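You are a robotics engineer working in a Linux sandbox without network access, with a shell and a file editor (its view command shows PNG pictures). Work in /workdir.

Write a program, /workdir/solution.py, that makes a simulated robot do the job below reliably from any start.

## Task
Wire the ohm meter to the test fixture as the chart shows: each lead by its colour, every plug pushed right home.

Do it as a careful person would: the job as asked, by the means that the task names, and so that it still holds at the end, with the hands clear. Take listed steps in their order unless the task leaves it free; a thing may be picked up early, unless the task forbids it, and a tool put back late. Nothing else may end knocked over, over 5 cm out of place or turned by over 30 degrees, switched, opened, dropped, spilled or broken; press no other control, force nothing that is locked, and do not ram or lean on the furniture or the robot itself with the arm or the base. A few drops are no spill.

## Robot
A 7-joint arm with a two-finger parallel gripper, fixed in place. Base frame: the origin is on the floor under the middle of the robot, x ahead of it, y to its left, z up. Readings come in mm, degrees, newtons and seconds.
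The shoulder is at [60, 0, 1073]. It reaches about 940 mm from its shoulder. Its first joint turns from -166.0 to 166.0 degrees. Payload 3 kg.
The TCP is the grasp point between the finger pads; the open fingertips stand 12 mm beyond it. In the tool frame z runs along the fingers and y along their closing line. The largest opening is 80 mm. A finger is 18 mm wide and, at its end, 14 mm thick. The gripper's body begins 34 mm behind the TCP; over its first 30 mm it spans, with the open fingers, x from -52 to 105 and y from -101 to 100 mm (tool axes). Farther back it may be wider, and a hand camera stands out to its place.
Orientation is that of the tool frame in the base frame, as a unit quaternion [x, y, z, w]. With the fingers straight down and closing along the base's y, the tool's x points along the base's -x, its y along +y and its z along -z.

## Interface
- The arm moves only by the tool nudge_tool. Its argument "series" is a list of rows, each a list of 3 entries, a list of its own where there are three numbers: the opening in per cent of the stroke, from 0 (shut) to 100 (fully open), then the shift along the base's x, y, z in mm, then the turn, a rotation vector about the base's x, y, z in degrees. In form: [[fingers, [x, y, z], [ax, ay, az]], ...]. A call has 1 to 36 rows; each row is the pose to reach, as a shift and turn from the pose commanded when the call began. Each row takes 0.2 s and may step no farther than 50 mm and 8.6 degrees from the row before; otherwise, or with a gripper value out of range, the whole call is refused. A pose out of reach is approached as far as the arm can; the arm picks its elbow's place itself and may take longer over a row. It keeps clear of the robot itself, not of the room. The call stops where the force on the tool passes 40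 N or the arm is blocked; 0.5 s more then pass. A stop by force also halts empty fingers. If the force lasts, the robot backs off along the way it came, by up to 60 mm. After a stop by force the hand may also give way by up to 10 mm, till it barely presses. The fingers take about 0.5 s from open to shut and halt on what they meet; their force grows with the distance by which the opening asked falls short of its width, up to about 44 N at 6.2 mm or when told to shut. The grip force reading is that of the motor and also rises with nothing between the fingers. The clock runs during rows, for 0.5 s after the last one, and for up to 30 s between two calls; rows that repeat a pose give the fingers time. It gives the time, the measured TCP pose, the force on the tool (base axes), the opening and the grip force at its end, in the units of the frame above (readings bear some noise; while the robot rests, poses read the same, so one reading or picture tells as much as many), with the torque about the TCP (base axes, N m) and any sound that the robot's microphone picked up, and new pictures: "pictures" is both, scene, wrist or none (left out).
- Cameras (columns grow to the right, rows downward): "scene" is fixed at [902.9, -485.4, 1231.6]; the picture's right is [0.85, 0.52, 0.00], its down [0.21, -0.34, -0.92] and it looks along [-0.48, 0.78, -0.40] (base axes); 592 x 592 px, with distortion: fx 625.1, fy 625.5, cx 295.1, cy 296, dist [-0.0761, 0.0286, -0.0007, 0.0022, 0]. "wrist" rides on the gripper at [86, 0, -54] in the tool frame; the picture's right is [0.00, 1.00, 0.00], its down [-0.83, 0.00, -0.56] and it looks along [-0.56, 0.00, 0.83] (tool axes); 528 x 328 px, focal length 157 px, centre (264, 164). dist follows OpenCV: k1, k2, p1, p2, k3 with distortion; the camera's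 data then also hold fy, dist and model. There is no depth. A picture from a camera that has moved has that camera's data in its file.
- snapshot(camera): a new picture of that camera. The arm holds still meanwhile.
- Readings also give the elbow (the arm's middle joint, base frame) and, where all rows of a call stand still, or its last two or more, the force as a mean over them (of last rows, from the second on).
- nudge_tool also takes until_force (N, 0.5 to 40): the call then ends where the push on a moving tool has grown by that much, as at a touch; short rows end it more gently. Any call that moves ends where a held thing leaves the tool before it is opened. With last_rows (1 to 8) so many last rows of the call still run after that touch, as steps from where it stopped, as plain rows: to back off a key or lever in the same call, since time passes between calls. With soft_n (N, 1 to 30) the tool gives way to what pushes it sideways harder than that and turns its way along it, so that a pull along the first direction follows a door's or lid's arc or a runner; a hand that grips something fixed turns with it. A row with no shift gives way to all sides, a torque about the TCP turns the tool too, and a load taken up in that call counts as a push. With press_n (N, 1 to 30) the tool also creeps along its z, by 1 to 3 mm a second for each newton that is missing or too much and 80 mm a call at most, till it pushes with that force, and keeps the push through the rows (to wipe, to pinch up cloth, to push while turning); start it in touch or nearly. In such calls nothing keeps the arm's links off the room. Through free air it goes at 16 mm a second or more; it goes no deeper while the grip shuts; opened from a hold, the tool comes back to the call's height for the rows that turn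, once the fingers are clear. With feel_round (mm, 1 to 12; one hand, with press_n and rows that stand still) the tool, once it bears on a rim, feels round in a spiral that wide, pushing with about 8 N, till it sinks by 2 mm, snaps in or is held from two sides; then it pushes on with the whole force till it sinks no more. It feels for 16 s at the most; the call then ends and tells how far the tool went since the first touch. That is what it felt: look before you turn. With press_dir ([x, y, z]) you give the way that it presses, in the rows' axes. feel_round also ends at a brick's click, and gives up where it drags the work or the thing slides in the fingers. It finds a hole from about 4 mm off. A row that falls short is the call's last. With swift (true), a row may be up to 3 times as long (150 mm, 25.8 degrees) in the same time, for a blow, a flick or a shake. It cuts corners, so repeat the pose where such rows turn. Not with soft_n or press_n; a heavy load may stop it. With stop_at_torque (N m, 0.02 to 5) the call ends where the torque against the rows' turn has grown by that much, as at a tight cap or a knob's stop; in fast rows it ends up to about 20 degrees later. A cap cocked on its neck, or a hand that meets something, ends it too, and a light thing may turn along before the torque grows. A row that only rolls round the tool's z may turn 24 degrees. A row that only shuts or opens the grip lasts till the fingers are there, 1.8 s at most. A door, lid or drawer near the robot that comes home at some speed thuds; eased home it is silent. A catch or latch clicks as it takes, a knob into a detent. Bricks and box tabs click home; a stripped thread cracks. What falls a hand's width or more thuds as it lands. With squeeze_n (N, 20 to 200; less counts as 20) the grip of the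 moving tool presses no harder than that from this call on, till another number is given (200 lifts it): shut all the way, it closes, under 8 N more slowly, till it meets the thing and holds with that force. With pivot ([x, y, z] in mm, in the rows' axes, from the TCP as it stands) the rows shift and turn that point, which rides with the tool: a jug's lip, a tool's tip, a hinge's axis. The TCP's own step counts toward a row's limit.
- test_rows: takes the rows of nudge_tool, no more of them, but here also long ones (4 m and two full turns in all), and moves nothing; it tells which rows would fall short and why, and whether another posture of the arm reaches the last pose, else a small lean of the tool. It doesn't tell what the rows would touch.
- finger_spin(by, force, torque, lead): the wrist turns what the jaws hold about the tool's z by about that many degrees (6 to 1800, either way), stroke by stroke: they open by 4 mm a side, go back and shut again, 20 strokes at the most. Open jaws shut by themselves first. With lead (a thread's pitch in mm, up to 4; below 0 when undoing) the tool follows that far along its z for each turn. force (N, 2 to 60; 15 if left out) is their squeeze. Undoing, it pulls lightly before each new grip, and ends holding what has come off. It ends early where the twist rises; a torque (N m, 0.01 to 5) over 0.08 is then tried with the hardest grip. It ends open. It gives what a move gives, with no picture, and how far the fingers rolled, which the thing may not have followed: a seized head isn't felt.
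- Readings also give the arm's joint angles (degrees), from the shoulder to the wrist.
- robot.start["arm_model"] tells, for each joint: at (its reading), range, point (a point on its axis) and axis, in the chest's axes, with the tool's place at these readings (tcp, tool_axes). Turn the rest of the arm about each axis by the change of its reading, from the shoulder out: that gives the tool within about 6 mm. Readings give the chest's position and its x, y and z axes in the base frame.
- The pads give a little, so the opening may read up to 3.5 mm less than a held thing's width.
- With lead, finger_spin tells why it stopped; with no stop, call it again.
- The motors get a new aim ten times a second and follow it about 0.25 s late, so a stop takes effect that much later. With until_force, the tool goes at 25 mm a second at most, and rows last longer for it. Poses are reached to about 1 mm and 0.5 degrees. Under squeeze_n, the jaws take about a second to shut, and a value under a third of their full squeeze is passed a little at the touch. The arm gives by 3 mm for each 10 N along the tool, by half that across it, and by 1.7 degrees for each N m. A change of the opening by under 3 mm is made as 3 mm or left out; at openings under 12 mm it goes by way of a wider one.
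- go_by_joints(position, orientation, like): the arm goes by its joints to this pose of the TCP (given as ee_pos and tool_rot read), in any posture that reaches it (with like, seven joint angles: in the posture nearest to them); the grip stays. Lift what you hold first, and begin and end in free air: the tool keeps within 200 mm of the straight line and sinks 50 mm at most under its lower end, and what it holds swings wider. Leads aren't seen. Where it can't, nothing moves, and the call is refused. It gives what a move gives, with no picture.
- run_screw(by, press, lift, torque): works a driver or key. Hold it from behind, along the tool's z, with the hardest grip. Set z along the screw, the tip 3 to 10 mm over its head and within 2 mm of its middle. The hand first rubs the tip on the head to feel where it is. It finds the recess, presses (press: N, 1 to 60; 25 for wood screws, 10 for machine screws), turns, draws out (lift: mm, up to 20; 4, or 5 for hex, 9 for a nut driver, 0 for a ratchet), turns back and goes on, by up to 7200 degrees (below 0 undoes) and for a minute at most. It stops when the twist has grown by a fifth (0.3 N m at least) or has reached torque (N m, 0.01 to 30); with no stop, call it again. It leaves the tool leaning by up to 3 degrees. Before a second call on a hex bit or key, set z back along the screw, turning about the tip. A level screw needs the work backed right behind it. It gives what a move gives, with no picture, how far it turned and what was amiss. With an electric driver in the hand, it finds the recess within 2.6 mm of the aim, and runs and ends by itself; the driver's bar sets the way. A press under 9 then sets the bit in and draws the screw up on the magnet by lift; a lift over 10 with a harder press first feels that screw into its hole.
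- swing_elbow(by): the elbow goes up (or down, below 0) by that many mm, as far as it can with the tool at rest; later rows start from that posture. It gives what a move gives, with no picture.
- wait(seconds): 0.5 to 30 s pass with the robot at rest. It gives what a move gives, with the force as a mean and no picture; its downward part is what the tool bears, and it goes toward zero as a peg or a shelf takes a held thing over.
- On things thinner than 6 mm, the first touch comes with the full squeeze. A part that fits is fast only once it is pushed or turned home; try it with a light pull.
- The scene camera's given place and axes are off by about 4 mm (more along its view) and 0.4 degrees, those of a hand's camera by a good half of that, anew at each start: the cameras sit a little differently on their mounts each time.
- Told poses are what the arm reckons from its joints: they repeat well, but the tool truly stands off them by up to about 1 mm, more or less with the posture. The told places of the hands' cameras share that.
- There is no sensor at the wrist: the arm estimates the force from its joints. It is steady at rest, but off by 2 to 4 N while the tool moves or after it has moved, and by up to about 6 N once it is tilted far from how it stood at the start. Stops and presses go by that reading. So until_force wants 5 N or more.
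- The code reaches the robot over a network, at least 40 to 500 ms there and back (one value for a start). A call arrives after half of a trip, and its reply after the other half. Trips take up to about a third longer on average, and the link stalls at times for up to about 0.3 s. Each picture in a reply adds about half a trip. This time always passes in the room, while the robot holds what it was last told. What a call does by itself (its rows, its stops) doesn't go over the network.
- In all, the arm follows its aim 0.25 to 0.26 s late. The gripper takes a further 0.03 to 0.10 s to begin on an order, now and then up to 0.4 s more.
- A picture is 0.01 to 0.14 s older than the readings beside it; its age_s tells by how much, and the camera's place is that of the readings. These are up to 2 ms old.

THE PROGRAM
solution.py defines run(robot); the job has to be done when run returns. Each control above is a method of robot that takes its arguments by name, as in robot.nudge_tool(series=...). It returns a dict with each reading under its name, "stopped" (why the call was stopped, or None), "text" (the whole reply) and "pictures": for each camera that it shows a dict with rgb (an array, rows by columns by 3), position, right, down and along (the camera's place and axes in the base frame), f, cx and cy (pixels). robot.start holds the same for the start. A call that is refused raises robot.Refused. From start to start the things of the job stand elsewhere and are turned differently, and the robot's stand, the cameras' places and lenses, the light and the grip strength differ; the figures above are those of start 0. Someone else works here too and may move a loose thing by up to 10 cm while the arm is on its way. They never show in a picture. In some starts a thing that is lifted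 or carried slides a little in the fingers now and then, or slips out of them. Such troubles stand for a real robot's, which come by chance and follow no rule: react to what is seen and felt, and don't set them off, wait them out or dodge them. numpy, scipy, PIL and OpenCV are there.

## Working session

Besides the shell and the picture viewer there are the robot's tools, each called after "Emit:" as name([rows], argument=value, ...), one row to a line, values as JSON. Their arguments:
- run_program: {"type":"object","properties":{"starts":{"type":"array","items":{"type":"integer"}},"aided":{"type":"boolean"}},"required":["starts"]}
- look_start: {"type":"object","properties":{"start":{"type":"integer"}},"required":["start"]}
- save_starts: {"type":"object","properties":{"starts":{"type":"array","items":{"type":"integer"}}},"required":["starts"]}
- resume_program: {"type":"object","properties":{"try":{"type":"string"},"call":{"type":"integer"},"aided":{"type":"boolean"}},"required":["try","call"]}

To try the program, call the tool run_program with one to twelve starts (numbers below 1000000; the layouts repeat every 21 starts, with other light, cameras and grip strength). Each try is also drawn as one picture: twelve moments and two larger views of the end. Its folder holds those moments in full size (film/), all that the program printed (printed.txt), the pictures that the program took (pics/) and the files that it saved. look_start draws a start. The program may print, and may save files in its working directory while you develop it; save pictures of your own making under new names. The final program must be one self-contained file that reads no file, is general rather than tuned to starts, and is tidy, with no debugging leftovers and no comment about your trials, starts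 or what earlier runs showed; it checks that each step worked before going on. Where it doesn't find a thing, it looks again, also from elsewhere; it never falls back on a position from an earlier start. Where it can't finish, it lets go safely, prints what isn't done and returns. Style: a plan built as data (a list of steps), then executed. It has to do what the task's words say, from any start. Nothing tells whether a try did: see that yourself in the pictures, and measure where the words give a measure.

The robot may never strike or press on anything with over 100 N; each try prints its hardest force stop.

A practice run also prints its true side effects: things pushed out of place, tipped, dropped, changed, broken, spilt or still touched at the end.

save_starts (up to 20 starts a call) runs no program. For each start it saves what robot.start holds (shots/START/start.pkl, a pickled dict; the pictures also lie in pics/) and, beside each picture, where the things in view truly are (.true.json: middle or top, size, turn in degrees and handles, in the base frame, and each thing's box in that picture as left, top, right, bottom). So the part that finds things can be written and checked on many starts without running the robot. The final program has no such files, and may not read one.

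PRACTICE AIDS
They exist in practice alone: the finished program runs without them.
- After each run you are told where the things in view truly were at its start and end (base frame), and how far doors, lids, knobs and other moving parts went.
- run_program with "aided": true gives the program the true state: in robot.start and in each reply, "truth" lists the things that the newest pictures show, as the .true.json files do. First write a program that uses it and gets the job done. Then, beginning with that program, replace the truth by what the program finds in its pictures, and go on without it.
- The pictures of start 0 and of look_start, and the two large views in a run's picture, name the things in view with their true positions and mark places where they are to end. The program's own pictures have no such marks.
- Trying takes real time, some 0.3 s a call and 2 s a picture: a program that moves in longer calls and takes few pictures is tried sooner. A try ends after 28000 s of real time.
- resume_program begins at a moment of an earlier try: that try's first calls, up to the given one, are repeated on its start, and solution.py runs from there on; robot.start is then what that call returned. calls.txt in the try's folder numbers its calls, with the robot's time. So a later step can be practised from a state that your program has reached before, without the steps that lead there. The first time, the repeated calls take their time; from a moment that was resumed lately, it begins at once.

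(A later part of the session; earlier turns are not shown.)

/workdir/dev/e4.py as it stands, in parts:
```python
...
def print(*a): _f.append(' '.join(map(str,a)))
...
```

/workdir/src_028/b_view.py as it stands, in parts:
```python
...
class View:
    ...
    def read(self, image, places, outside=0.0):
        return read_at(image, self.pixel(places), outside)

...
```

```bash
cd /workdir && cat > dev/t_taps.py <<'E'
import sys,glob,re
import numpy as np
first=[]
for d in sorted(glob.glob(f'/workdir/runs/{sys.argv[1]}_start*')):
    for b in open(d+'/dbg.txt').read().split('\n== ')[1:]:
        for part in b.split('\nslide')[1:]:
            T=re.findall(r'\nenter (\S+) (\S+) (\S+) \[([^\]]*)\]',part)
            if not T: continue
            z=lambda t: -float(t[3].split(',')[2])
            if len(T)==1: first.append((float(T[0][2]),z(T[0]))); continue
            print(d[-2:],b.split()[0][:3],b.split()[1],re.findall(r"carry \('(\w)\w+', (\d)\) (\S+)",b),part.split('\n')[0].split('#')[0],' '.join('%.0f,%.0f:%.1f%s'%(float(t[0]),float(t[1]),float(t[2]),'>%.1f'%z(t) if abs(z(t)-float(t[2]))>0.3 else '') for t in T[:19]))
first=np.array(first); print(len(first)); print(sorted(map(tuple,first[first[:,0]<4].round(1).tolist())))
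E
python3 dev/t_taps.py 028 | tr -d "'"
```

```text
43 blu 87 [(f, 3, 6)]  -0.80 T(ax-1 tilt-0) 0,0:-0.2 2,0:1.6>5.4
43 bla 124 [(m, 3, -6)]  -1.60 T(ax-2 tilt-0) 0,0:0.5 2,0:0.8 -2,0:-0.8 4,0:-1.1 -4,0:-0.8 7,0:-1.1 -7,0:-0.8 1,-2:-0.1 1,2:-0.7 9,0:-1.1 -1,-2:-0.8 -1,2:-0.8 -9,0:-0.9 3,-2:-0.1 3,2:-0.8 11,0:-0.8 -3,-2:-0.9 -3,2:-0.8 6,-2:-0.9
43 bla 243 [(f, 4, 6)]  -0.80 T(ax-1 tilt4) 0,0:-0.4 2,0:1.4>5.7
43 gre 335 [(m, 4, 0)]  0.80 T(ax-1 tilt11) 0,0:1.4 2,0:1.4 -2,0:1.6 4,0:1.6 -4,0:1.6 7,0:3.0>5.3
43 red 563 [(f, 1, 6)]  -1.00 T(ax-1 tilt1) 0,0:1.4 2,0:7.2
44 blu 78 [(m, 2, 0)]  -1.60 T(ax-1 tilt2) 0,0:0.9 2,0:2.2>6.0
44 yel 158 [(m, 1, 0)]  -0.20 T(ax0 tilt3) 0,0:1.0 2,0:0.5 -2,0:0.4 4,0:-0.5 -4,0:-0.2 7,0:-0.3 -7,0:-0.3 1,-2:0.9 1,2:5.4
44 red 347 [(m, 0, 0)]  -0.60 T(ax-1 tilt8) 0,0:0.5 2,0:0.6 -2,0:0.8 4,0:4.4
46 blu 34 [(f, 3, 0)]  -1.60 T(ax-2 tilt2) 0,0:-0.2 2,0:1.1>6.2
46 blu 87 [(m, 2, -6)]  0.80 T(ax1 tilt7) 0,0:0.0 2,0:-0.1 -2,0:-0.1 4,0:3.8
46 yel 170 [(m, 1, 0)]  -1.40 T(ax-1 tilt4) 0,0:-0.4 2,0:5.9
46 bla 204 [(m, 3, -6)]  -1.00 T(ax-1 tilt2) 0,0:-1.0 2,0:4.3
46 red 287 [(m, 0, 0)]  -0.20 T(ax1 tilt2) 0,0:-1.4 2,0:0.9>5.1
47 blu 36 [(f, 3, 0)]  -0.60 T(ax-1 tilt4) 0,0:0.1 2,0:4.8
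47 bla 196 [(m, 3, 0)]  -0.80 T(ax-0 tilt4) 0,0:-1.1 2,0:4.3
47 bla 243 [(f, 4, 0)]  -1.20 T(ax-1 tilt-1) 0,0:0.3 2,0:-0.6 -2,0:-1.0 4,0:-1.1 -4,0:-1.0 7,0:-1.0 -7,0:-1.2 1,-2:-0.3 1,2:0.2>4.8
49 blu 36 [(f, 3, 6)]  -0.20 T(ax-1 tilt13) 0,0:1.3 2,0:1.2 -2,0:1.2 4,0:1.5 -4,0:1.2 7,0:1.3 -7,0:1.4 1,-2:1.3 1,2:1.3 9,0:2.9>5.4
49 yel 134 [(f, 0, 0)]  -0.20 T(ax-0 tilt2) 0,0:1.2 2,0:8.7
49 bla 214 [(f, 4, 6)]  -1.00 T(ax0 tilt1) 0,0:-0.3 2,0:4.8
49 bla 264 [(m, 3, 0)]  -2.60 T(ax-2 tilt4) 0,0:0.3 2,0:6.3
49 red 346 [(m, 0, -6)]  -0.40 T(ax-1 tilt6) 0,0:-0.1 2,0:5.9
49 gre 381 [(m, 4, -6)]  -0.60 T(ax-0 tilt1) 0,0:0.7 2,0:6.0
51 yel 167 [(m, 1, 0)]  -1.00 T(ax0 tilt1) 0,0:-0.6 2,0:4.7
53 yel 334 [(m, 1, -6)]  -0.80 T(ax1 tilt1) 0,0:-1.0 2,0:-1.1 -2,0:-1.3 4,0:-1.5 -4,0:-1.5 7,0:-1.1 -7,0:-1.1 1,-2:-1.4 1,2:5.0
53 red 424 [(m, 0, -6)]  -1.60 T(ax-0 tilt1) 0,0:-1.7 2,0:-1.6 -2,0:-1.9 4,0:-1.5 -4,0:-1.7 7,0:-1.7 -7,0:-1.6 1,-2:-1.4 1,2:4.5
53 red 424 [(m, 0, -6)]  -6.20 T(ax-5 tilt1) 0,0:0.3 2,0:-1.8 -2,0:-1.8 4,0:-1.5 -4,0:-1.6 7,0:-1.7 -7,0:-1.7 1,-2:-1.8 1,2:0.4>4.1
55 blu 43 [(f, 3, 0)]  0.20 T(ax0 tilt3) 0,0:0.4 2,0:6.6
55 bla 210 [(m, 3, -6)]  2.40 T(ax2 tilt5) 0,0:-0.1 2,0:6.0
55 red 332 [(f, 1, 0)]  1.20 T(ax0 tilt5) 0,0:1.6 2,0:6.6
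56 blu 36 [(f, 3, 0)]  -1.40 T(ax-1 tilt1) 0,0:0.4 2,0:4.8
56 blu 89 [(m, 2, 0)]  -1.20 T(ax0 tilt1) 0,0:-0.1 2,0:0.2 -2,0:-1.3 4,0:-1.4 -4,0:-1.3 7,0:-1.4 -7,0:-1.2 1,-2:-1.4 1,2:4.6
56 yel 137 [(f, 0, 0)]  -0.40 T(ax-2 tilt2) 0,0:1.1>2.1 2,0:7.6
56 bla 218 [(m, 3, 0)]  -2.00 T(ax-1 tilt1) 0,0:-1.5 2,0:4.4
56 bla 269 [(f, 4, 0)]  -1.60 T(ax-1 tilt1) 0,0:0.1 2,0:4.4
56 red 304 [(m, 0, 0)]  -1.40 T(ax-0 tilt3) 0,0:-1.3 2,0:4.5
56 red 350 [(f, 1, 6)]  -0.60 T(ax-0 tilt2) 0,0:-0.9 2,0:0.3>4.9
56 gre 435 [(f, 2, 6)]  -0.20 T(ax1 tilt3) 0,0:-0.3 2,0:1.6>5.5
56 gre 485 [(m, 4, 0)]  -0.60 T(ax0 tilt6) 0,0:-0.7 2,0:-0.6 -2,0:-0.7 4,0:4.0
59 blu 204 [(f, 3, 0)]  2.40 T(ax1 tilt8) 0,0:1.3 2,0:1.8 -2,0:1.5 4,0:5.5
59 red 400 [(f, 1, 6)]  1.00 T(ax0 tilt7) 0,0:1.1 2,0:2.2>5.6
59 gre 514 [(f, 2, 0)]  0.40 T(ax-1 tilt7) 0,0:1.4 2,0:1.1 -2,0:1.3 4,0:5.3
60 gre 327 [(f, 2, 6)]  0.60 T(ax-0 tilt3) 0,0:2.3 2,0:6.9
86
[(1.1, 6.3), (1.2, 5.0), (1.2, 5.5), (1.2, 6.1), (1.2, 6.4), (1.3, 5.9), (1.4, 4.5), (1.4, 6.4), (1.5, 4.6), (1.6, 5.1), (1.7, 6.3), (2.2, 5.8), (2.4, 6.1), (2.9, 7.3), (3.3, 3.3)]
```

```bash
cd /workdir && cat src/a_base.py src/f_look.py src/g_grip.py src/d_chart.py
```

```text
"""Wire the ohm meter to the test fixture as the chart shows.

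Plugs lie flat and the sockets face up, so a plug is gripped with the fingers leaning 45 degrees
toward its pin and set in with the fingers leaning 45 degrees the other way.
Lengths are in mm, angles in degrees unless a name says otherwise.
"""
import itertools

import cv2
import numpy as np
from scipy import ndimage, optimize
from scipy.spatial.transform import Rotation

UP = np.array([0.0, 0.0, 1.0])
COLOURS = ("red", "yellow", "blue", "black", "green")

# The instruments: a row of five sockets near the front of each box's top.
PITCH, DISC_RADIUS = 40.0, 11.5
BOX_HALF_LENGTH, BOX_FRONT, BOX_BACK, BOX_HEIGHT = 110.0, 32.0, 108.0, 55.0

# A plug, along its axis from the middle of the barrel toward the pin.
BARREL_RADIUS, BARREL_HALF, PIN_LENGTH, RELIEF_LENGTH, CORD_RADIUS = 6.0, 15.0, 18.0, 10.0, 2.0
TIP = BARREL_HALF + PIN_LENGTH

# The hand, in tool axes.
CAMERA_AT, CAMERA_TILT = np.array([86.0, 0.0, -54.0]), 34.1
FINGER_END, FINGER_HALF_WIDTH, FINGER_THICKNESS, STROKE = 12.0, 9.0, 14.0, 80.0
GIVE = 0.25  # mm for each newton on the tool
SHOULDER, SHOULDER_HEIGHT, WRIST_RADIUS = np.array([60.0, 0.0, 0.0]), 333.0, 75.0

# The grip's lean, the openings of idle and of empty shut fingers, and the heights to look at a plug from and to
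# come over a socket at.
LEAN, FINGERS_AJAR, EMPTY, HOVER, STAGE = 40.0, 24.0, 1.0, 65.0, 80.0

# A lead that hangs from the hand: how far down and how far beside the hand its free end is, the height at which
# it hangs free, and how much table it is laid along.
LEAD_LENGTH, OVERHANG, HANG, LANE = 490.0, 48.0, 650.0, 310.0

PATIENCE = 2400.0  # seconds after which nothing new is begun


class Trouble(Exception):
    """A step did not work out."""


class Upset(Trouble):
    """The instruments or the plugs in them may no longer be as they were seen."""


class Buried(Trouble):
    """A lead does not lie so that one of its plugs can be taken."""


# ---------------------------------------------------------------- geometry

def unit(v):
    v = np.asarray(v, float)
    return v / np.linalg.norm(v)


def towards(heading):
    a = np.radians(heading)
    return np.stack([np.cos(a), np.sin(a), np.zeros_like(a)], -1)


def heading_of(v):
    return float(np.degrees(np.arctan2(v[1], v[0])))


def wrap(angle):
    return (angle + 180.0) % 360.0 - 180.0


def at_height(p, z):
    return np.array([p[0], p[1], z], float)


def turn(axis, angle):
    return Rotation.from_rotvec(np.radians(angle) * np.asarray(axis, float)).as_matrix()


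def tool_axes(heading, lean):
    """The fingers lean from straight down toward heading; the camera is on the opposite side."""
    h, a = towards(heading), np.radians(lean)
    z = h * np.sin(a) - UP * np.cos(a)
    x = -h * np.cos(a) - UP * np.sin(a)
    return np.column_stack([x, np.cross(z, x), z])


def camera_pose(place, heading, pitch):
    """The tool pose that puts the hand camera at place, tipped from straight down toward heading."""
    axes = tool_axes(heading, pitch - CAMERA_TILT)
    return np.asarray(place, float) - axes @ CAMERA_AT, axes


def corners(xs, ys, zs):
    return np.array(list(itertools.product(xs, ys, zs)), float)


class Kinematics:
    """The arm's joints, from the model that the robot tells. Joint angles are in radians here."""

    def __init__(self, start):
        model, chest = start["arm_model"], np.array(start["chest position"], float)
        self.zero, self.limits = np.radians(model["at"]), np.radians(model["range"])
        self.points = np.array(model["point"], float) + chest
        self.axes = np.array([unit(a) for a in model["axis"]])
        self.tcp = np.array(model["tcp"], float) + chest
        self.tool = Rotation.from_matrix(np.array(model["tool_axes"]).T).as_matrix()
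        self.skew = np.array([np.cross(np.eye(3), a) for a in self.axes])
        self.skew2 = self.skew @ self.skew

    def forward(self, q):
        """TCPs, tool axes, joint points and joint axes of a stack of postures."""
        rot, shift = np.tile(np.eye(3), (len(q), 1, 1)), np.zeros((len(q), 3))
        points, axes = np.empty((len(q), 7, 3)), np.empty((len(q), 7, 3))
        sin, vers = np.sin(q - self.zero), 1 - np.cos(q - self.zero)
        for j in range(7):
            points[:, j], axes[:, j] = rot @ self.points[j] + shift, rot @ self.axes[j]
            rot = rot @ (np.eye(3) + sin[:, j, None, None] * self.skew[j] + vers[:, j, None, None] * self.skew2[j])
            shift = points[:, j] - rot @ self.points[j]
        return rot @ self.tcp + shift, rot @ self.tool, points, axes

    def margins(self, q):
        return np.minimum(q - self.limits[:, 0], self.limits[:, 1] - q)

    def solve(self, place, tool, seeds, rounds=40):
        """Postures near the seeds that reach the pose, eased off the joint limits, and their misses."""
        q = np.array(seeds, float)
        for i in range(rounds + 1):
            tcp, rot, points, axes = self.forward(q)
            error = np.hstack([(place - tcp) / 300, Rotation.from_matrix(tool @ rot.transpose(0, 2, 1)).as_rotvec()])
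            if i == rounds:
                return q, 300 * np.linalg.norm(error, axis=1)
            jac_t = np.concatenate([np.cross(axes, tcp[:, None] - points) / 300, axes], 2)
            jac = jac_t.transpose(0, 2, 1)
            inverse = jac_t @ np.linalg.inv(jac @ jac_t + 1e-3 * np.eye(6))
            step = (inverse @ error[..., None])[..., 0]
            if i < rounds - 5:
                ease = np.sign(self.limits.mean(1) - q) * np.clip(0.65 - self.margins(q), 0, None) * 0.4
                step += ease - (inverse @ (jac @ ease[..., None]))[..., 0]
            step *= np.minimum(1, 0.4 / np.maximum(abs(step).max(1, keepdims=True), 1e-9))
            q = np.clip(q + step, self.limits[:, 0], self.limits[:, 1])

    def postures(self, place, tool, near, floor):
        """Comfortable postures for a pose as (cost, joints), the best first."""
        azimuth = heading_of(place - SHOULDER)
        seeds = [near] + [np.radians([azimuth - 0.8 * swing, 45, swing, 115, roll, 40, spin])
                          for swing, roll in ((0, 0), (0, 70), (0, -70), (55, -130), (-55, 130), (45, 0), (-45, 0))
                          for spin in (-170, -50, 70)]
        q, miss = self.solve(place, tool, seeds)
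        points = self.forward(q)[2]
        margin = np.degrees(self.margins(q).min(1))
        good = ((miss < 1) & (margin > 7) & (abs(q[:, 2]) < 1.7)
                & (points[:, 3, 2] > floor + 280) & (points[:, 4, 2] > floor + 130))
        cost = 0.12 * np.degrees(np.linalg.norm(q - near, axis=1)) + 2.0 * np.clip(22 - margin, 0, None)
        found = []
        for i in np.argsort(cost):
            if good[i] and all(abs(q[i] - other).max() > 0.5 for _, other in found):
                found.append((cost[i], q[i]))
        return found

    def follow(self, q, places):
        """Bends the postures q, by the shoulder and elbow alone, till their TCPs are at places."""
        q = q.copy()
        for _ in range(12):
            tcp, _, points, axes = self.forward(q)
            jac_t = np.cross(axes, tcp[:, None] - points)[:, :4] / 300
            gain = jac_t @ np.linalg.inv(jac_t.transpose(0, 2, 1) @ jac_t + 3e-3 * np.eye(3))
            q[:, :4] += np.clip((gain @ ((places - tcp) / 300)[..., None])[..., 0], -0.2, 0.2)
            q = np.clip(q, self.limits[:, 0] + 0.05, self.limits[:, 1] - 0.05)
        return q


# ---------------------------------------------------------------- looking

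class Scout:
    """Takes the arm round the bench and finds out where things are."""

    def __init__(self, robot):
        self.arm = Arm(robot)
        self.bench = None
        self.floor = robot.start["chest position"][2] - SHOULDER_HEIGHT
        self.sightings, self.views, self.wiring = [], [], {}
        self.carried = np.zeros((0, 3))

    def gaps(self, joints, wrist_only=False):
        """For each posture, how far the wrist, the hand and what it carries keep from everything."""
        tcp, tool, points, _ = self.arm.kinematics.forward(joints)
        shape = np.vstack([HAND, finger_points(self.arm.opening), self.carried])[:0 if wrist_only else None]
        places = np.concatenate([tcp[:, None] + shape @ tool.transpose(0, 2, 1), points[:, 5:6]], 1)
        radius = np.append(np.zeros(len(shape)), WRIST_RADIUS)
        if self.bench is None:
            return (places[..., 2] - radius).min(1) - self.floor - 150
        return (np.minimum(self.bench.clearance(places), places[..., 2] - self.bench.level - 12) - radius).min(1)

    def postures(self, place, tool):
        return self.arm.kinematics.postures(place, tool, self.arm.joints, self.floor)

    def go(self, place, tool, near=None):
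        """Travels to a pose, in a posture like near if that is given. False if there is no way."""
        if near is None:
            goals = [joints for _, joints in self.postures(place, tool)[:3]]
        else:
            goals, miss = self.arm.kinematics.solve(place, tool, [near])
            goals = goals[miss < 1]
        return self.arm.travel(place, tool, [q for q in goals if self.gaps(q[None])[0] > 3], self.gaps)

    def look_at(self, target, distance, heading, pitches):
        """A view of target from the first of these pitches that the arm can take, or None."""
        for pitch in pitches:
            back = UP * np.cos(np.radians(pitch)) - towards(heading) * np.sin(np.radians(pitch))
            if self.go(*camera_pose(target + distance * back, heading, pitch)):
                return self.arm.look()
        return None

    def find_boxes(self):
        aim = where_the_colours_are(self.arm.robot.start["pictures"]["scene"], self.floor + 30)
        azimuth, boxes = 0.0 if aim is None else heading_of(aim - SHOULDER), {}
        for swing, reach in ((0, 620), (15, 520), (-20, 700), (45, 600), (-45, 600), (90, 600), (-90, 600)):
            target = at_height(SHOULDER + reach * towards(azimuth + swing), self.floor + BOX_HEIGHT)
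            view = self.look_at(target, 350, azimuth + swing, (34, 44))
            boxes = {**(find_rows(view, self.floor + BOX_HEIGHT) if view else {}), **boxes}
            if len(boxes) == 2:
                return boxes
        raise Trouble("the meter and the fixture were not both found")

    def sight(self, view, name):
        """The sockets of a box that a view shows clearly, as sightings."""
        found = [(view, name, i, centre_of_disc(view, socket))
                 for i, socket in enumerate(self.bench.boxes[name].sockets()) if (name, i) not in self.bench.seated]
        return [sighting for sighting in found if sighting[3] is not None]

    def measure(self, view, names):
        """Adds a view to the fit of the boxes' places and the camera's mount. Gives the sockets seen of each."""
        counts = []
        for name in names:
            seen = self.sight(view, name)
            if len(seen) < 3 and name in (rows := find_rows(view, self.bench.boxes[name].middle[2])):
                self.bench.boxes[name] = rows[name]
                seen = self.sight(view, name)
            self.sightings += seen
            counts.append(len(seen))
        if self.sightings:
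            self.arm.mount = adjust(self.bench.boxes, self.sightings)
            view.remount(self.arm.mount)
        return counts

    def survey(self):
        """Finds the instruments and the table's edge."""
        self.arm.set_fingers(FINGERS_AJAR)
        self.bench = bench = Bench(self.find_boxes())
        for name in bench.boxes:
            for distance, pitches in ((170, (12, 24, 36)), (165, (58, 50))):
                view = self.look_at(bench.boxes[name].middle, distance, bench.heading, pitches)
                counts = view and self.measure(view, [name])
                note("survey", name, counts, bench.boxes[name].middle, bench.boxes[name].heading)  # dbg
            if sum(s[1] == name for s in self.sightings) < 4:
                raise Trouble(f"the {name}'s sockets could not be measured")
        views = list({id(s[0]): s[0] for s in self.sightings}.values())
        self.arm.mount = adjust(bench.boxes, self.sightings, -fingers_middle(views[::-1]))
        for view in views:
            view.remount(self.arm.mount)
        note("mount", self.arm.mount[:3], np.degrees(self.arm.mount[3:]) * 10)  # dbg
        if not bench.find_edge(self.scan()):
            raise Trouble("the table's edge was not found")

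    def read_wiring(self):
        """Finds, for each lead's colour, its socket on the meter and its socket on the fixture."""
        bench = self.bench
        tops = {name: next(s[0] for s in self.sightings if s[1] == name) for name in bench.boxes}
        on_meter = socket_colours(bench.prepare(tops["meter"]), bench.boxes["meter"])
        labels = socket_labels(tops["fixture"], bench.boxes["fixture"])
        for right, distance in ((0, 260), (110, 240), (-110, 240), (50, 215), (0, 320)):
            view = self.look_at(bench.spot(right, -190, BOX_HEIGHT + 110), distance, bench.heading, (70, 64, 76))
            on_fixture = view and read_chart(bench.prepare(view), bench, labels)
            if on_fixture:
                self.wiring = {c: [("meter", on_meter[c]), ("fixture", on_fixture[c])] for c in COLOURS}
                return
        raise Trouble("the chart could not be read")

    def measure_again(self, name):
        """Looks whether an instrument still stands where it was, and follows it if not."""
        for _ in range(2):
            box = self.bench.boxes[name]
            view = self.look_at(box.middle, 220, box.heading + 90, (24, 34))
            found = view and find_again(view, box, name == "fixture")
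            note("again", name, found and np.linalg.norm(found.sockets() - box.sockets(), axis=1).max())  # dbg
            if not found or np.linalg.norm(found.sockets() - box.sockets(), axis=1).max() < 2.5:
                return
            self.bench.boxes[name] = found

    def table_view(self, right):
        view = self.look_at(self.bench.spot(right, 120), 250, self.bench.heading, (20, 30, 42))
        return view and self.bench.prepare(view)

    def scan(self):
        """Looks along the whole table."""
        order = (-280, 0, 280) if self.bench.right_of(self.arm.place) < 0 else (280, 0, -280)
        self.views = list(filter(None, (self.table_view(right) for right in order)))
        if not self.views:
            raise Trouble("the table can't be looked at")
        return self.views


# ---------------------------------------------------------------- grips

class Grip:
    """A way to take a lying plug. The fingers lean toward its pin; skew turns them off its line, roll about it."""

    def __init__(self, plug, level, lean, skew=0.0, roll=0.0):
        self.plug, self.lean, self.skew, self.roll = plug, lean, skew, roll
        self.ahead = towards(plug.heading + skew)
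        self.tool = turn(self.ahead, roll) @ tool_axes(plug.heading + skew + 180, -lean)
        slant = np.radians(skew)
        self.opening = 8 + 2 * max(plug.radius, 4) / abs(np.cos(slant)) + 22 * abs(np.tan(slant))
        height = -(finger_points(self.opening) @ self.tool.T)[:, 2].min()
        pinch = plug.middle - (4 * plug.axis + 2 * self.ahead if lean else 0)
        self.place = at_height(pinch, level + height) - self.across * (height - BARREL_RADIUS) * np.tan(np.radians(roll))
        self.cost, self.clutter, self.posture = 0.0, 0.0, None

    @property
    def across(self):
        return np.cross(UP, self.ahead)

    @property
    def kind(self):
        return self.lean, self.skew, self.roll

    def hold(self, place, tool, level):
        """Where the plug is in the tool's axes once the fingers, at this pose, have shut and lined it up."""
        axis = self.ahead * np.sign(self.ahead @ self.plug.axis)
        middle = at_height(place + axis * ((self.plug.middle - place) @ axis), level + BARREL_RADIUS)
        return Plug(self.plug.colour, (middle - place) @ tool * [1, 0, 1], axis @ tool)

    def hand(self):
        return self.place + np.vstack([HAND, finger_points(self.opening)]) @ self.tool.T

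    def footprint(self):
        """The places beside the plug that the fingers come down on and sweep as they shut."""
        reach = self.opening / 2 + FINGER_THICKNESS + 1
        local = corners(np.arange(-9, 10.1, 1.5), np.arange(-reach, reach + 0.1, 1.5), (0,))
        places = at_height(self.place, self.plug.middle[2] - 2) + local @ np.array([self.ahead, self.across, UP])
        return places[abs((places - self.plug.middle) @ np.cross(UP, self.plug.axis)) > self.plug.radius + 3.5]


# (lean, skew, roll): leaning grips let the plug be set in, upright ones only serve to lay its lead out.
LEANING_GRIPS = [(LEAN, skew, 0) for skew in (0, 7, -7, 14, -14, 20, -20)]
UPRIGHT_GRIPS = [(0, flip + skew, roll) for flip in (0, 180) for skew in (0, 12, -12, 24, -24, 36, -36)
                 for roll in (0, 7, -7, 12, -12, 16, -16)]
CORD_GRIPS = [(0, flip + skew, 0) for flip in (0, 180) for skew in (0, 12, -12, 24, -24)]


def usual_hold(colour):
    """Where a plug is, in the tool's axes, in a leaning grip."""
    grip = Grip(Plug(colour, BARREL_RADIUS * UP, towards(0.0)), 0.0, LEAN)
    return grip.hold(grip.place + 0.7 * UP, grip.tool, 0.0)


# ---------------------------------------------------------------- the chart

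def socket_colours(view, meter):
    """For each lead's colour, the meter's socket that is ringed with it."""
    rings = meter.sockets()[:, None] + 8 * towards(np.arange(0, 360, 30.0))
    cover = [np.median(view.read(view.tints[colour], rings), 1) for colour in COLOURS]
    return dict(zip(COLOURS, optimize.linear_sum_assignment(cover, maximize=True)[1].tolist()))


def socket_labels(view, fixture):
    """Upright pictures of the figures behind the fixture's sockets, each ringed as on the chart."""
    labels = []
    for socket in fixture.sockets():
        sheet = Sheet(socket + 23 * fixture.axes[:, 1], fixture.heading, 13, 13, 3)
        light = view.read(view.rgb.mean(-1), sheet.places())[::-1]
        radius = np.linalg.norm(sheet.places() - sheet.centre, axis=-1)
        ground, figure = np.percentile(light[radius < 9.5], [30, 98])
        labels.append(((light - ground) / (figure - ground) * (radius < 9.5)
                       + 0.35 * np.exp(-(radius - 11.5) ** 2)).astype(np.float32))
    return labels


def read_chart(view, bench, labels):
    """For each lead's colour, which of the labels stands at the end of its line on the chart. None if in doubt."""
    back, (rows, columns) = towards(bench.heading), np.indices((300, 700))
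    places = (bench.middle + 190 * back + 70 * UP + (columns[..., None] - 350) * towards(bench.heading - 90)
              - (rows[..., None] - 150) * unit(UP + 0.5 * back))
    shown = view.read(view.table, places) > 0.99
    light = view.read(view.rgb.min(-1), places)
    paper = np.percentile(light[shown], 90)
    ink = np.clip(1 - light / paper, 0, 1).astype(np.float32)
    disc = cv2.getStructuringElement(cv2.MORPH_ELLIPSE, (13, 13))
    apart = np.clip(ink - cv2.morphologyEx(np.maximum(ink, ~shown), cv2.MORPH_OPEN, np.ones((9, 41))), 0, 1) * shown
    scores, grain = [], 0.01 * (np.indices((51, 130), np.float32).sum(0) % 2)
    for colour in COLOURS:
        dots = cv2.GaussianBlur(cv2.erode(view.read(view.tints[colour], places) * apart, disc), (0, 0), 3)
        row, column = np.unravel_index(dots.argmax(), dots.shape)
        along, slants = np.arange(20, 170), np.arange(-0.25, 0.25, 0.003)
        lines = np.stack(np.broadcast_arrays(column + along, row + np.outer(slants, along)), -1)
        slant = slants[read_at(ink, lines).mean(1).argmax()]
        across, along = np.mgrid[-25:26, 150:280]
        strip = read_at(ink, np.stack([column + along, row + across + slant * along], -1)) + grain
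        scores.append([max(cv2.matchTemplate(strip, cv2.resize(label, (size, size), interpolation=cv2.INTER_AREA),
                                             cv2.TM_CCOEFF_NORMED).max() for size in range(25, 43))
                       for label in labels])
    note("chart", (np.array(scores) * 100).round().astype(int).tolist())  # dbg
    readings = sorted(itertools.permutations(range(len(labels))), key=lambda order: -np.choose(order, np.transpose(scores)).sum())
    best, second = (np.choose(order, np.transpose(scores)) for order in readings[:2])
    return dict(zip(COLOURS, readings[0])) if best.min() > 0.62 and best.sum() - second.sum() > 0.12 else None
```

```bash
cd /workdir && cat src/b_view.py src/d_bench.py
```

```text
# ---------------------------------------------------------------- pictures

class Sheet:
    """A level grid of pixels in the room; its columns run along heading, its rows to the left of that."""

    def __init__(self, centre, heading, half_length, half_width, scale=1.0):
        self.centre, self.heading, self.scale = np.array(centre, float), heading, scale
        self.across, self.left = towards(heading), towards(heading + 90)
        self.middle = np.array([round(half_length * scale), round(half_width * scale)])
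        self.shape = (2 * self.middle[1] + 1, 2 * self.middle[0] + 1)

    def place(self, pixel):
        offset = (np.asarray(pixel, float) - self.middle) / self.scale
        return self.centre + offset[..., :1] * self.across + offset[..., 1:] * self.left

    def pixel(self, place):
        offset = np.asarray(place, float) - self.centre
        return np.stack([offset @ self.across, offset @ self.left], -1) * self.scale + self.middle

    def places(self):
        rows, columns = np.indices(self.shape)
        return self.place(np.stack([columns, rows], -1))


def read_at(image, pixels, outside=0.0):
    """The image's values at any array of (column, row) positions."""
    pixels = np.asarray(pixels, np.float32)
    grid = pixels if pixels.ndim == 3 else pixels.reshape(-1, 1, 2)
    parts = [cv2.remap(image, grid[i:i + 30000], None, cv2.INTER_LINEAR,
                       borderMode=cv2.BORDER_CONSTANT, borderValue=(outside,) * 4)
             for i in range(0, len(grid), 30000)]
    return np.concatenate(parts).reshape(pixels.shape[:-1] + image.shape[2:])


class View:
    """A picture of the hand camera. mount is that camera's error (shift, turn in radians) in its own axes."""

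    def __init__(self, reply, mount):
        picture = reply["pictures"]["wrist"]
        self.rgb = np.asarray(picture["rgb"], np.float32) / 255
        self.focal, self.centre = picture["f"], np.array([picture["cx"], picture["cy"]]) - 0.5
        self.told_place = np.array(picture["position"], float)
        told = np.column_stack([picture["right"], picture["down"], picture["along"]])
        self.told_axes = Rotation.from_matrix(told).as_matrix()
        self.tcp, self.tool = np.array(reply["ee_pos"], float), Rotation.from_quat(reply["tool_rot"]).as_matrix()
        self.remount(mount)
        self.open = self.past_the_hand(reply["width"])

    def remount(self, mount):
        self.place = self.told_place + self.told_axes @ mount[:3]
        self.axes = self.told_axes @ Rotation.from_rotvec(mount[3:]).as_matrix()

    def pixel(self, places):
        local = (np.asarray(places, float) - self.place) @ self.axes
        return np.clip(local[..., :2] / np.maximum(local[..., 2:], 1e-3) * self.focal + self.centre, -5e3, 5e3)

    def ray(self, pixels):
        flat = (np.asarray(pixels, float) - self.centre) / self.focal
        return np.concatenate([flat, np.ones_like(flat[..., :1])], -1) @ self.axes.T

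    def on_level(self, pixels, z):
        ray = self.ray(pixels)
        return self.place + ray * (z - self.place[2]) / np.minimum(ray[..., 2:], -1e-3)

    def hull(self, places, grow=0):
        """The mask of the convex outline of some places."""
        mask = np.zeros(self.rgb.shape[:2], np.uint8)
        cv2.fillConvexPoly(mask, cv2.convexHull(np.round(self.pixel(places)).astype(np.int32)), 1)
        return cv2.dilate(mask, np.ones((2 * grow + 1,) * 2, np.uint8)) > 0

    def past_the_hand(self, width):
        """1 where the picture shows the room, 0 where it shows the hand."""
        hidden = self.hull(self.tcp + corners((-20, 20), (-101, 101), (-34, -45)) @ self.tool.T, 5)
        for side in (-1, 1):
            tip = corners((-9, 9), side * (width / 2 + np.array([0, FINGER_THICKNESS])), (-7, FINGER_END))
            root = corners((-10, 10), side * (width / 2 + np.array([6, 27])), (-24, -40))
            hidden |= self.hull(self.tcp + np.vstack([tip, root]) @ self.tool.T, 3)
        return (~hidden).astype(np.float32)

    def read(self, image, places, outside=0.0):
        return read_at(image, self.pixel(places), outside)

    def shows(self, places):
        return self.read(self.open, places) > 0.99


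def fingers_middle(views):
    """How far along the tool's y the fingers' line of symmetry seems to lie, in views with the same opening."""
    view, ys, shifts = views[0], np.arange(-22, 22.1, 0.25), np.arange(-6, 6.01, 0.1)
    slope = cv2.Sobel(np.mean([np.log(v.rgb.mean(-1) + 0.1) for v in views], 0), cv2.CV_32F, 1, 0)

    def likeness(shift):
        places = view.tcp + corners((FINGER_HALF_WIDTH,), ys + shift, np.arange(-4, 11)) @ view.tool.T
        edges = view.read(slope, places).reshape(len(ys), -1)
        return -(edges * edges[::-1]).sum() / (edges * edges).sum()

    return max(shifts, key=likeness)


def where_the_colours_are(picture, level):
    """The rough middle of the coloured things that the scene camera sees within reach, or None."""
    hsv = cv2.cvtColor(np.ascontiguousarray(picture["rgb"]), cv2.COLOR_RGB2HSV)
    rows, columns = np.nonzero((hsv[..., 1] > 110) & (hsv[..., 2] > 50))
    rays = (np.array(picture["along"]) + np.outer((columns - picture["cx"]) / picture["f"], picture["right"])
            + np.outer((rows - picture["cy"]) / picture["f"], picture["down"]))
    rays = rays[rays[:, 2] < -0.05]
    places = np.array(picture["position"]) + rays * (level - picture["position"][2]) / rays[:, 2:]
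    places = places[np.linalg.norm((places - SHOULDER)[:, :2], axis=1) < 900]
    return np.percentile(places, [3, 97], axis=0).mean(0) if len(places) > 100 else None


# ---------------------------------------------------------------- the instruments

class Box:
    """An instrument, placed by its middle socket; the sockets count from the left as seen from its front."""

    def __init__(self, middle, heading):
        self.middle, self.heading = np.array(middle, float), heading

    @property
    def axes(self):
        """Rightward along the row, backward, upward."""
        return np.column_stack([towards(self.heading), towards(self.heading + 90), UP])

    def sockets(self):
        return self.middle + np.outer(np.arange(-2, 3) * PITCH, self.axes[:, 0])

    def corners(self, grow=0.0):
        local = corners((-BOX_HALF_LENGTH - grow, BOX_HALF_LENGTH + grow), (-BOX_FRONT - grow, BOX_BACK + grow),
                        (-BOX_HEIGHT, grow))
        return self.middle + local @ self.axes.T

    def distance(self, places):
        """How far places are from the case; below 0 inside it."""
        local = (places - self.middle) @ self.axes
        over = np.stack([abs(local[..., 0]) - BOX_HALF_LENGTH,
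                         np.maximum(-BOX_FRONT - local[..., 1], local[..., 1] - BOX_BACK), local[..., 2]], -1)
        return np.linalg.norm(np.maximum(over, 0), axis=-1) + np.minimum(over.max(-1), 0)


def find_rows(view, level):
    """Rows of five evenly spaced discs: the meter's are darker than its top, the fixture's lighter."""
    sheet = Sheet(at_height(view.place + 150 * unit(at_height(view.place - SHOULDER, 0)), level), 0, 480, 480, 0.7)
    places = sheet.places()
    image = cv2.GaussianBlur(np.log(view.read(view.rgb, places) + 0.06), (0, 0), 0.8)
    grid = sheet.pixel(places)
    ring = towards(np.arange(0, 360, 30.0))[:, :2] * sheet.scale
    steps = np.array([read_at(image, grid + 6.5 * d) - read_at(image, grid + 15.5 * d) for d in ring])
    mean = steps.mean(0)
    contrast = np.einsum("kijc,ijc->kij", steps, mean / (np.linalg.norm(mean, axis=-1, keepdims=True) + 1e-6))
    score = np.sort(contrast, 0)[1:5].mean(0) * view.shows(places)
    rows, columns = np.nonzero((score == ndimage.maximum_filter(score, 9)) & (score > 0.25))
    spots, strength, lighter = places[rows, columns], score[rows, columns], mean[rows, columns].min(-1) > 0
    found = {}
    for name, kind in (("meter", ~lighter), ("fixture", lighter)):
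        points, best = spots[kind], 0.0
        for a, b in itertools.combinations(points, 2):
            span = np.linalg.norm(b - a) / (4 * PITCH)
            if not 0.8 < span < 1.25:
                continue
            gaps = np.linalg.norm(np.linspace(a, b, 5)[:, None] - points, axis=-1)
            total = strength[kind][gaps.argmin(1)].sum()
            askew = wrap(heading_of(b - a) + 90 - heading_of(a + b - 2 * SHOULDER))
            if gaps.min(1).max() < 4.5 and total > best and abs(abs(askew) - 90) > 35:
                middle = view.place + (points[gaps.argmin(1)].mean(0) - view.place) / span
                found[name], best = Box(middle, heading_of(b - a if abs(askew) < 90 else a - b)), total
    return found


def centre_of_disc(view, guess):
    """The pixel of the middle of a socket's disc, from its outline, or None where too little of that shows."""
    spokes, radii = towards(np.arange(0, 360, 7.5)), np.arange(6.5, 17.0, 0.25)
    image, centre = np.log(view.rgb + 0.1), np.array(guess, float)
    for slack in (4.5, 2.5, 1.5):
        places = centre + spokes[:, None] * radii[:, None]
        profile = view.read(image, places)
        step = np.median(profile[:, :6].mean(1) - profile[:, -16:-8].mean(1), 0)
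        if np.linalg.norm(step) < 0.15:
            return None
        slope = -ndimage.gaussian_filter1d(profile @ step / (step @ step), 2.5, axis=1, order=1)
        weight = np.clip(slope * (abs(radii - DISC_RADIUS) < slack + 1), 0, None)
        weight = np.clip(weight - 0.5 * weight.max(1, keepdims=True), 0, None)
        radius = weight @ radii / (weight.sum(1) + 1e-9)
        use = view.shows(places).all(1) & (slope.max(1) > 0.02)
        model = np.column_stack([spokes[:, :2], np.ones(len(spokes))])
        for limit in (2.5, 1.2, 0.8):
            if use.sum() < 0.6 * len(spokes):
                return None
            fit = np.linalg.lstsq(model[use], radius[use], rcond=None)[0]
            use &= abs(model @ fit - radius) < limit
        centre[:2] += fit[:2]
    return view.pixel(centre) if abs(fit[2] - DISC_RADIUS) < 1.5 and np.hypot(*fit[:2]) < 0.6 else None


def find_again(view, box, lighter):
    """The box near where it was, by its row of discs, in which plugs may stand. None where no row shows."""
    sheet = Sheet(box.middle, box.heading, 220, 160, 1.5)
    image = cv2.GaussianBlur(np.log(view.read(view.rgb.min(-1), sheet.places()) + 0.06), (0, 0), 1) * (1 if lighter else -1)
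    grid, ring = sheet.pixel(sheet.places()), towards(np.arange(0, 360, 22.5))[:, :2] * sheet.scale
    steps = np.sort([read_at(image, grid + 9.5 * d) - read_at(image, grid + 13.5 * d) for d in ring], 0)
    discs = cv2.GaussianBlur(np.clip(steps[5:11].mean(0), 0, 0.6), (0, 0), 1.5)
    middles, found = grid[70:-70, 160:-160], []
    for swing in np.arange(-35, 35.1, 0.5):
        row = np.array([read_at(discs, middles + i * PITCH * sheet.scale * towards(swing)[:2]) for i in range(-2, 3)])
        score = np.sqrt(row).mean(0) ** 2
        found.append((score.max(), tuple(middles.reshape(-1, 2)[score.argmax()]), swing))
    score, pixel, swing = max(found)
    return Box(sheet.place(pixel), box.heading + swing) if score > 0.2 else None


def adjust(boxes, sightings, sideways=0.0):
    """Fits the boxes' places and the camera's mount to all sightings (view, box name, socket, pixel).

    These don't tell how far the camera sits off to the side; that is given as sideways.
    """
    names, views = list(boxes), list({id(s[0]): s[0] for s in sightings}.values())
    which = np.array([views.index(s[0]) for s in sightings])
    box_of, number = np.array([names.index(s[1]) for s in sightings]), np.array([s[2] - 2 for s in sightings])
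    flat = np.array([(s[3] - s[0].centre) / s[0].focal for s in sightings])
    told_place = np.array([s[0].told_place for s in sightings])
    told_axes = np.array([s[0].told_axes for s in sightings])
    first = np.concatenate([np.zeros(6)] + [[*boxes[n].middle, boxes[n].heading] for n in names]
                           + [np.zeros(3 * len(views))])
    split = 6 + 4 * len(names)

    def misses(x):
        poses, wobble = x[6:split].reshape(-1, 4)[box_of], x[split:].reshape(-1, 3)
        places = poses[:, :3] + towards(poses[:, 3]) * (PITCH * number)[:, None]
        local = np.einsum("ni,nij->nj", places - told_place - wobble[which], told_axes) - x[:3]
        local = local @ Rotation.from_rotvec(x[3:6]).as_matrix()
        return np.concatenate([(local[:, :2] / local[:, 2:] - flat).ravel() / 0.0012,
                               (x[:3] - [sideways, 0, 0]) / [0.2, 4, 4], x[3:6] / 0.008,
                               wobble.ravel() / 0.5, (x[6:split] - first[6:split]) / 50])

    x = optimize.least_squares(misses, first, loss="soft_l1", f_scale=2.0, x_scale="jac", max_nfev=30).x
    for name, pose in zip(names, x[6:split].reshape(-1, 4)):
        boxes[name].middle, boxes[name].heading = pose[:3], pose[3]
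    return x[:6]


# ---------------------------------------------------------------- the bench

def hand_points():
    """Points on the hand's body, on the block and the camera at its sides, and on the wrist."""
    body = [(side * x, y, z) for z, x in ((-34, 19), (-48, 23), (-64, 26), (-84, 30), (-104, 32))
            for side in (-1, 0, 1) for y in np.linspace(-102, 102, 21)]
    camera = [(x, y, z) for x, z in ((97, -46), (75, -60), (110, -67), (89, -81), (60, -86)) for y in (-14, 0, 14)]
    wrist = [(*(52 * towards(a)[:2]), z) for a in np.arange(0, 360, 45.0) for z in (-110, -150, -200)]
    return np.vstack([body, corners((-52, -38), (-14, 0, 14), (-44, -64, -84)), camera, wrist])


def finger_points(opening):
    sides = [corners((-9, 9), side * (opening / 2 + np.array(ys)), (z,))
             for side in (-1, 1) for z, ys in ((12, (0, 14)), (-6, (0, 15)), (-25, (8, 26)))]
    return np.vstack(sides)


HAND = hand_points()


class Bench:
    """What is known of the table and the instruments on it."""

    def __init__(self, boxes):
        self.boxes, self.seated = boxes, {}
        self.grey, self.edge, self.inward = None, None, None

    @property
    def level(self):
        return float(np.mean([box.middle[2] for box in self.boxes.values()])) - BOX_HEIGHT - 1

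    @property
    def heading(self):
        """From the front of the bench toward its back."""
        return self.boxes["meter"].heading + 90 if self.inward is None else heading_of(self.inward)

    @property
    def middle(self):
        return np.mean([box.middle for box in self.boxes.values()], 0)

    def spot(self, right, front, up=0.0):
        """A place told from the middle between the two rows of sockets, at the table's level."""
        return (at_height(self.middle, self.level + up)
                + right * towards(self.heading - 90) - front * towards(self.heading))

    def right_of(self, place):
        return float((place - self.middle) @ towards(self.heading - 90))

    def socket(self, name):
        return self.boxes[name[0]].sockets()[name[1]]

    def inside_edge(self, places):
        return (places - self.edge) @ self.inward

    def from_boxes(self, places):
        return np.minimum.reduce([box.distance(places) for box in self.boxes.values()])

    def clearance(self, places, plug_height=42.0):
        """The distance from places to the boxes, the plugs that stand in them and the room behind the boxes."""
        gaps = [self.from_boxes(places)]
        for name in self.seated:
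            offset = places - self.socket(name)
            gaps.append(np.hypot(np.linalg.norm(offset[..., :2], axis=-1),
                                 np.maximum(offset[..., 2] - plug_height, 0)) - BARREL_RADIUS)
        local = (places - self.boxes["fixture"].middle) @ self.boxes["fixture"].axes
        gaps.append(np.maximum.reduce([abs(local[..., 0]) - 60, 35 - local[..., 1], local[..., 2] - 24]))
        offset = places - self.spot(0, -BOX_BACK)
        gaps.append(np.maximum(-offset @ towards(self.heading), abs(offset @ towards(self.heading - 90)) - 300))
        return np.minimum.reduce(gaps)

    def prepare(self, view):
        """Gives a view its colour maps and the mask of what isn't hidden by the hand or the instruments."""
        hidden = np.zeros(view.open.shape, bool)
        for name, box in self.boxes.items():
            tops = [self.socket(s) + UP * 45 for s in self.seated if s[0] == name]
            outline = np.vstack([box.corners(1.5)] + tops)
            if ((outline - view.place) @ view.axes[:, 2]).max() > 10:
                hidden |= view.hull(clipped(outline, view), 1)
        view.usable = (view.open > 0) & ~hidden
        view.table = view.usable.astype(np.float32)
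        places = Sheet(self.spot(0, 110), self.heading - 90, 450, 70, 0.15).places().reshape(-1, 3)
        places = places[view.read(view.table, places) > 0.99]
        if len(places) > 60:
            self.grey = np.median(view.read(view.rgb, places), 0)
        view.tints = tints_of(view, self.grey)
        view.busy = np.clip(np.maximum.reduce(list(view.tints.values())) * 2 - 0.5, 0, 1) * view.table
        return view

    def find_edge(self, views):
        """The table's front edge: the first long straight step in brightness ahead of the instruments."""
        best = 0.0
        for heading in self.boxes["meter"].heading + np.arange(-20, 20.1, 0.5):
            sheet = Sheet(self.spot(0, 290), heading, 400, 190, 0.5)
            places, steps = sheet.places()[:, ::4], []
            for view in views:
                bright = np.log(view.read(view.rgb, places).mean(-1) + 0.05)
                shown = view.read(view.table, places) > 0.99
                steps.append(np.where(shown[4:] & shown[:-4], bright[4:] - bright[:-4], np.nan))
            steps = np.hstack(steps)
            steps[np.isfinite(steps).mean(1) < 0.3] = 0
            profile = ndimage.gaussian_filter1d(abs(np.nanmedian(steps, 1)), 1)
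            if profile.max() > best:
                best, peaks = profile.max(), profile == ndimage.maximum_filter1d(profile, 5)
                row = np.nonzero(peaks & (profile > 0.5 * best))[0].max() + 2
                edge = sheet.place([sheet.middle[0], row]), sheet.left
        if best < 0.04:
            return False
        self.edge, self.inward = edge
        return True

    def cover(self, view, colour, places):
        return view.read(view.tints[colour] * view.table, places)

    def clutter(self, view, places):
        """How many square mm of a grid of places, 1.5 mm apart, have a lead on them."""
        return 2.25 * float(view.read(view.busy, places).sum())

    def distance_to_leads(self, views, colours):
        """A function that tells how far places on the table are from the leads of these colours."""
        sheet = Sheet(self.spot(0, 170, CORD_RADIUS), self.heading - 90, 540, 220, 0.5)
        places = sheet.places()
        away = [np.linalg.norm(places - view.place, axis=-1) + 1e4 * (view.read(view.table, places) < 0.99) for view in views]
        cover = [np.maximum.reduce([self.cover(view, colour, places) for colour in colours]) for view in views]
        taken = (np.choose(np.argmin(away, 0), cover) > 0.4) & (self.inside_edge(places) > 8) & (self.from_boxes(places) > 25)
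        taken[0, 0] = True
        distance = ndimage.distance_transform_edt(~taken).astype(np.float32) / sheet.scale
        return lambda points: read_at(distance, sheet.pixel(points))

    def find_plugs(self, colour, view, centre=None, reach=260):
        """The plugs of a colour that lie on the table within reach of centre, or of the camera's foot."""
        centre = view.place if centre is None else centre
        sheet = Sheet(at_height(centre, self.level + BARREL_RADIUS), 0, reach, reach)
        places, plugs = sheet.places(), []
        on_table = (self.inside_edge(places) > -12) & (self.from_boxes(places) > 2)
        cover = self.cover(view, colour, places) * on_table * (np.linalg.norm(places - centre, axis=-1) < 1.4 * reach)
        for guess in barrel_shapes(colour, cover.astype(np.float32), sheet)[:4]:
            plug = fit_lying_plug(guess, [view], 0.3)
            if (plug.misfit < MISFITS.get(colour, 0.085) and self.inside_edge(plug.middle) > 0
                    and self.from_boxes(plug.middle) > BARREL_RADIUS and self.like_a_barrel(plug, view)
                    and all(np.linalg.norm(plug.middle - other.middle) > 11 for other in plugs)):
                plugs.append(plug)
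        return sorted(plugs, key=lambda plug: plug.misfit)

    def find_cords(self, colour, view):
        """Straight stretches of a cord on the table, and the lumps of its colour."""
        sheet = Sheet(at_height(view.place, self.level + CORD_RADIUS), 0, 300, 300)
        places, headings = sheet.places(), np.arange(0, 180, 7.5)
        cover = (self.cover(view, colour, places) * (self.inside_edge(places) > 0)).astype(np.float32)
        thin, thick = cv2.GaussianBlur(cover, (0, 0), 1.5), cv2.GaussianBlur(cover, (0, 0), 4)
        spots = places[(thin == ndimage.maximum_filter(thin, 11)) & (thin > 0.35) & (thick < 0.64)
                       & (self.inside_edge(places) > 12) & (self.from_boxes(places) > 25)]
        lumps = places[(thick == ndimage.maximum_filter(thick, 15)) & (thick > 0.7) & (self.from_boxes(places) > 4)]
        if len(spots) == 0:
            return [], lumps
        rays = towards(headings)[:, None] * np.arange(-14, 15, 2)[:, None]
        along = read_at(cover, sheet.pixel(spots[:, None, None] + rays)).mean(-1)
        return [Stretch(colour, spot, towards(headings[a.argmax()])) for spot, a in zip(spots, along) if a.max() > 0.4], lumps

    def like_a_barrel(self, plug, view):
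        """Whether a plug has its colour all over, and table at its sides. Shade between two cords can look black."""
        frame, tint = np.array([plug.axis, np.cross(UP, plug.axis), UP]), view.tints[plug.colour]
        core = plug.middle + corners(np.arange(-12, 13, 2), np.linspace(-3.6, 3.6, 5), (0,)) @ frame
        sides = plug.middle + corners((-8, 0, 8), (-12, 12), (0,)) @ frame
        return (view.read(tint, core).mean() > (0.84 if plug.colour == "black" else 0.5)
                and view.read(view.table, sides).mean() > 0.45 and view.read(tint, sides).mean() < 0.4)


def clipped(places, view):
    """Points that span the part of the convex body places which lies ahead of the camera."""
    depth = (places - view.place) @ view.axes[:, 2] - 10
    cuts = [places[a] + (places[b] - places[a]) * depth[a] / (depth[a] - depth[b])
            for a in np.nonzero(depth > 0)[0] for b in np.nonzero(depth <= 0)[0]]
    return np.vstack([places[depth > 0]] + cuts)
```

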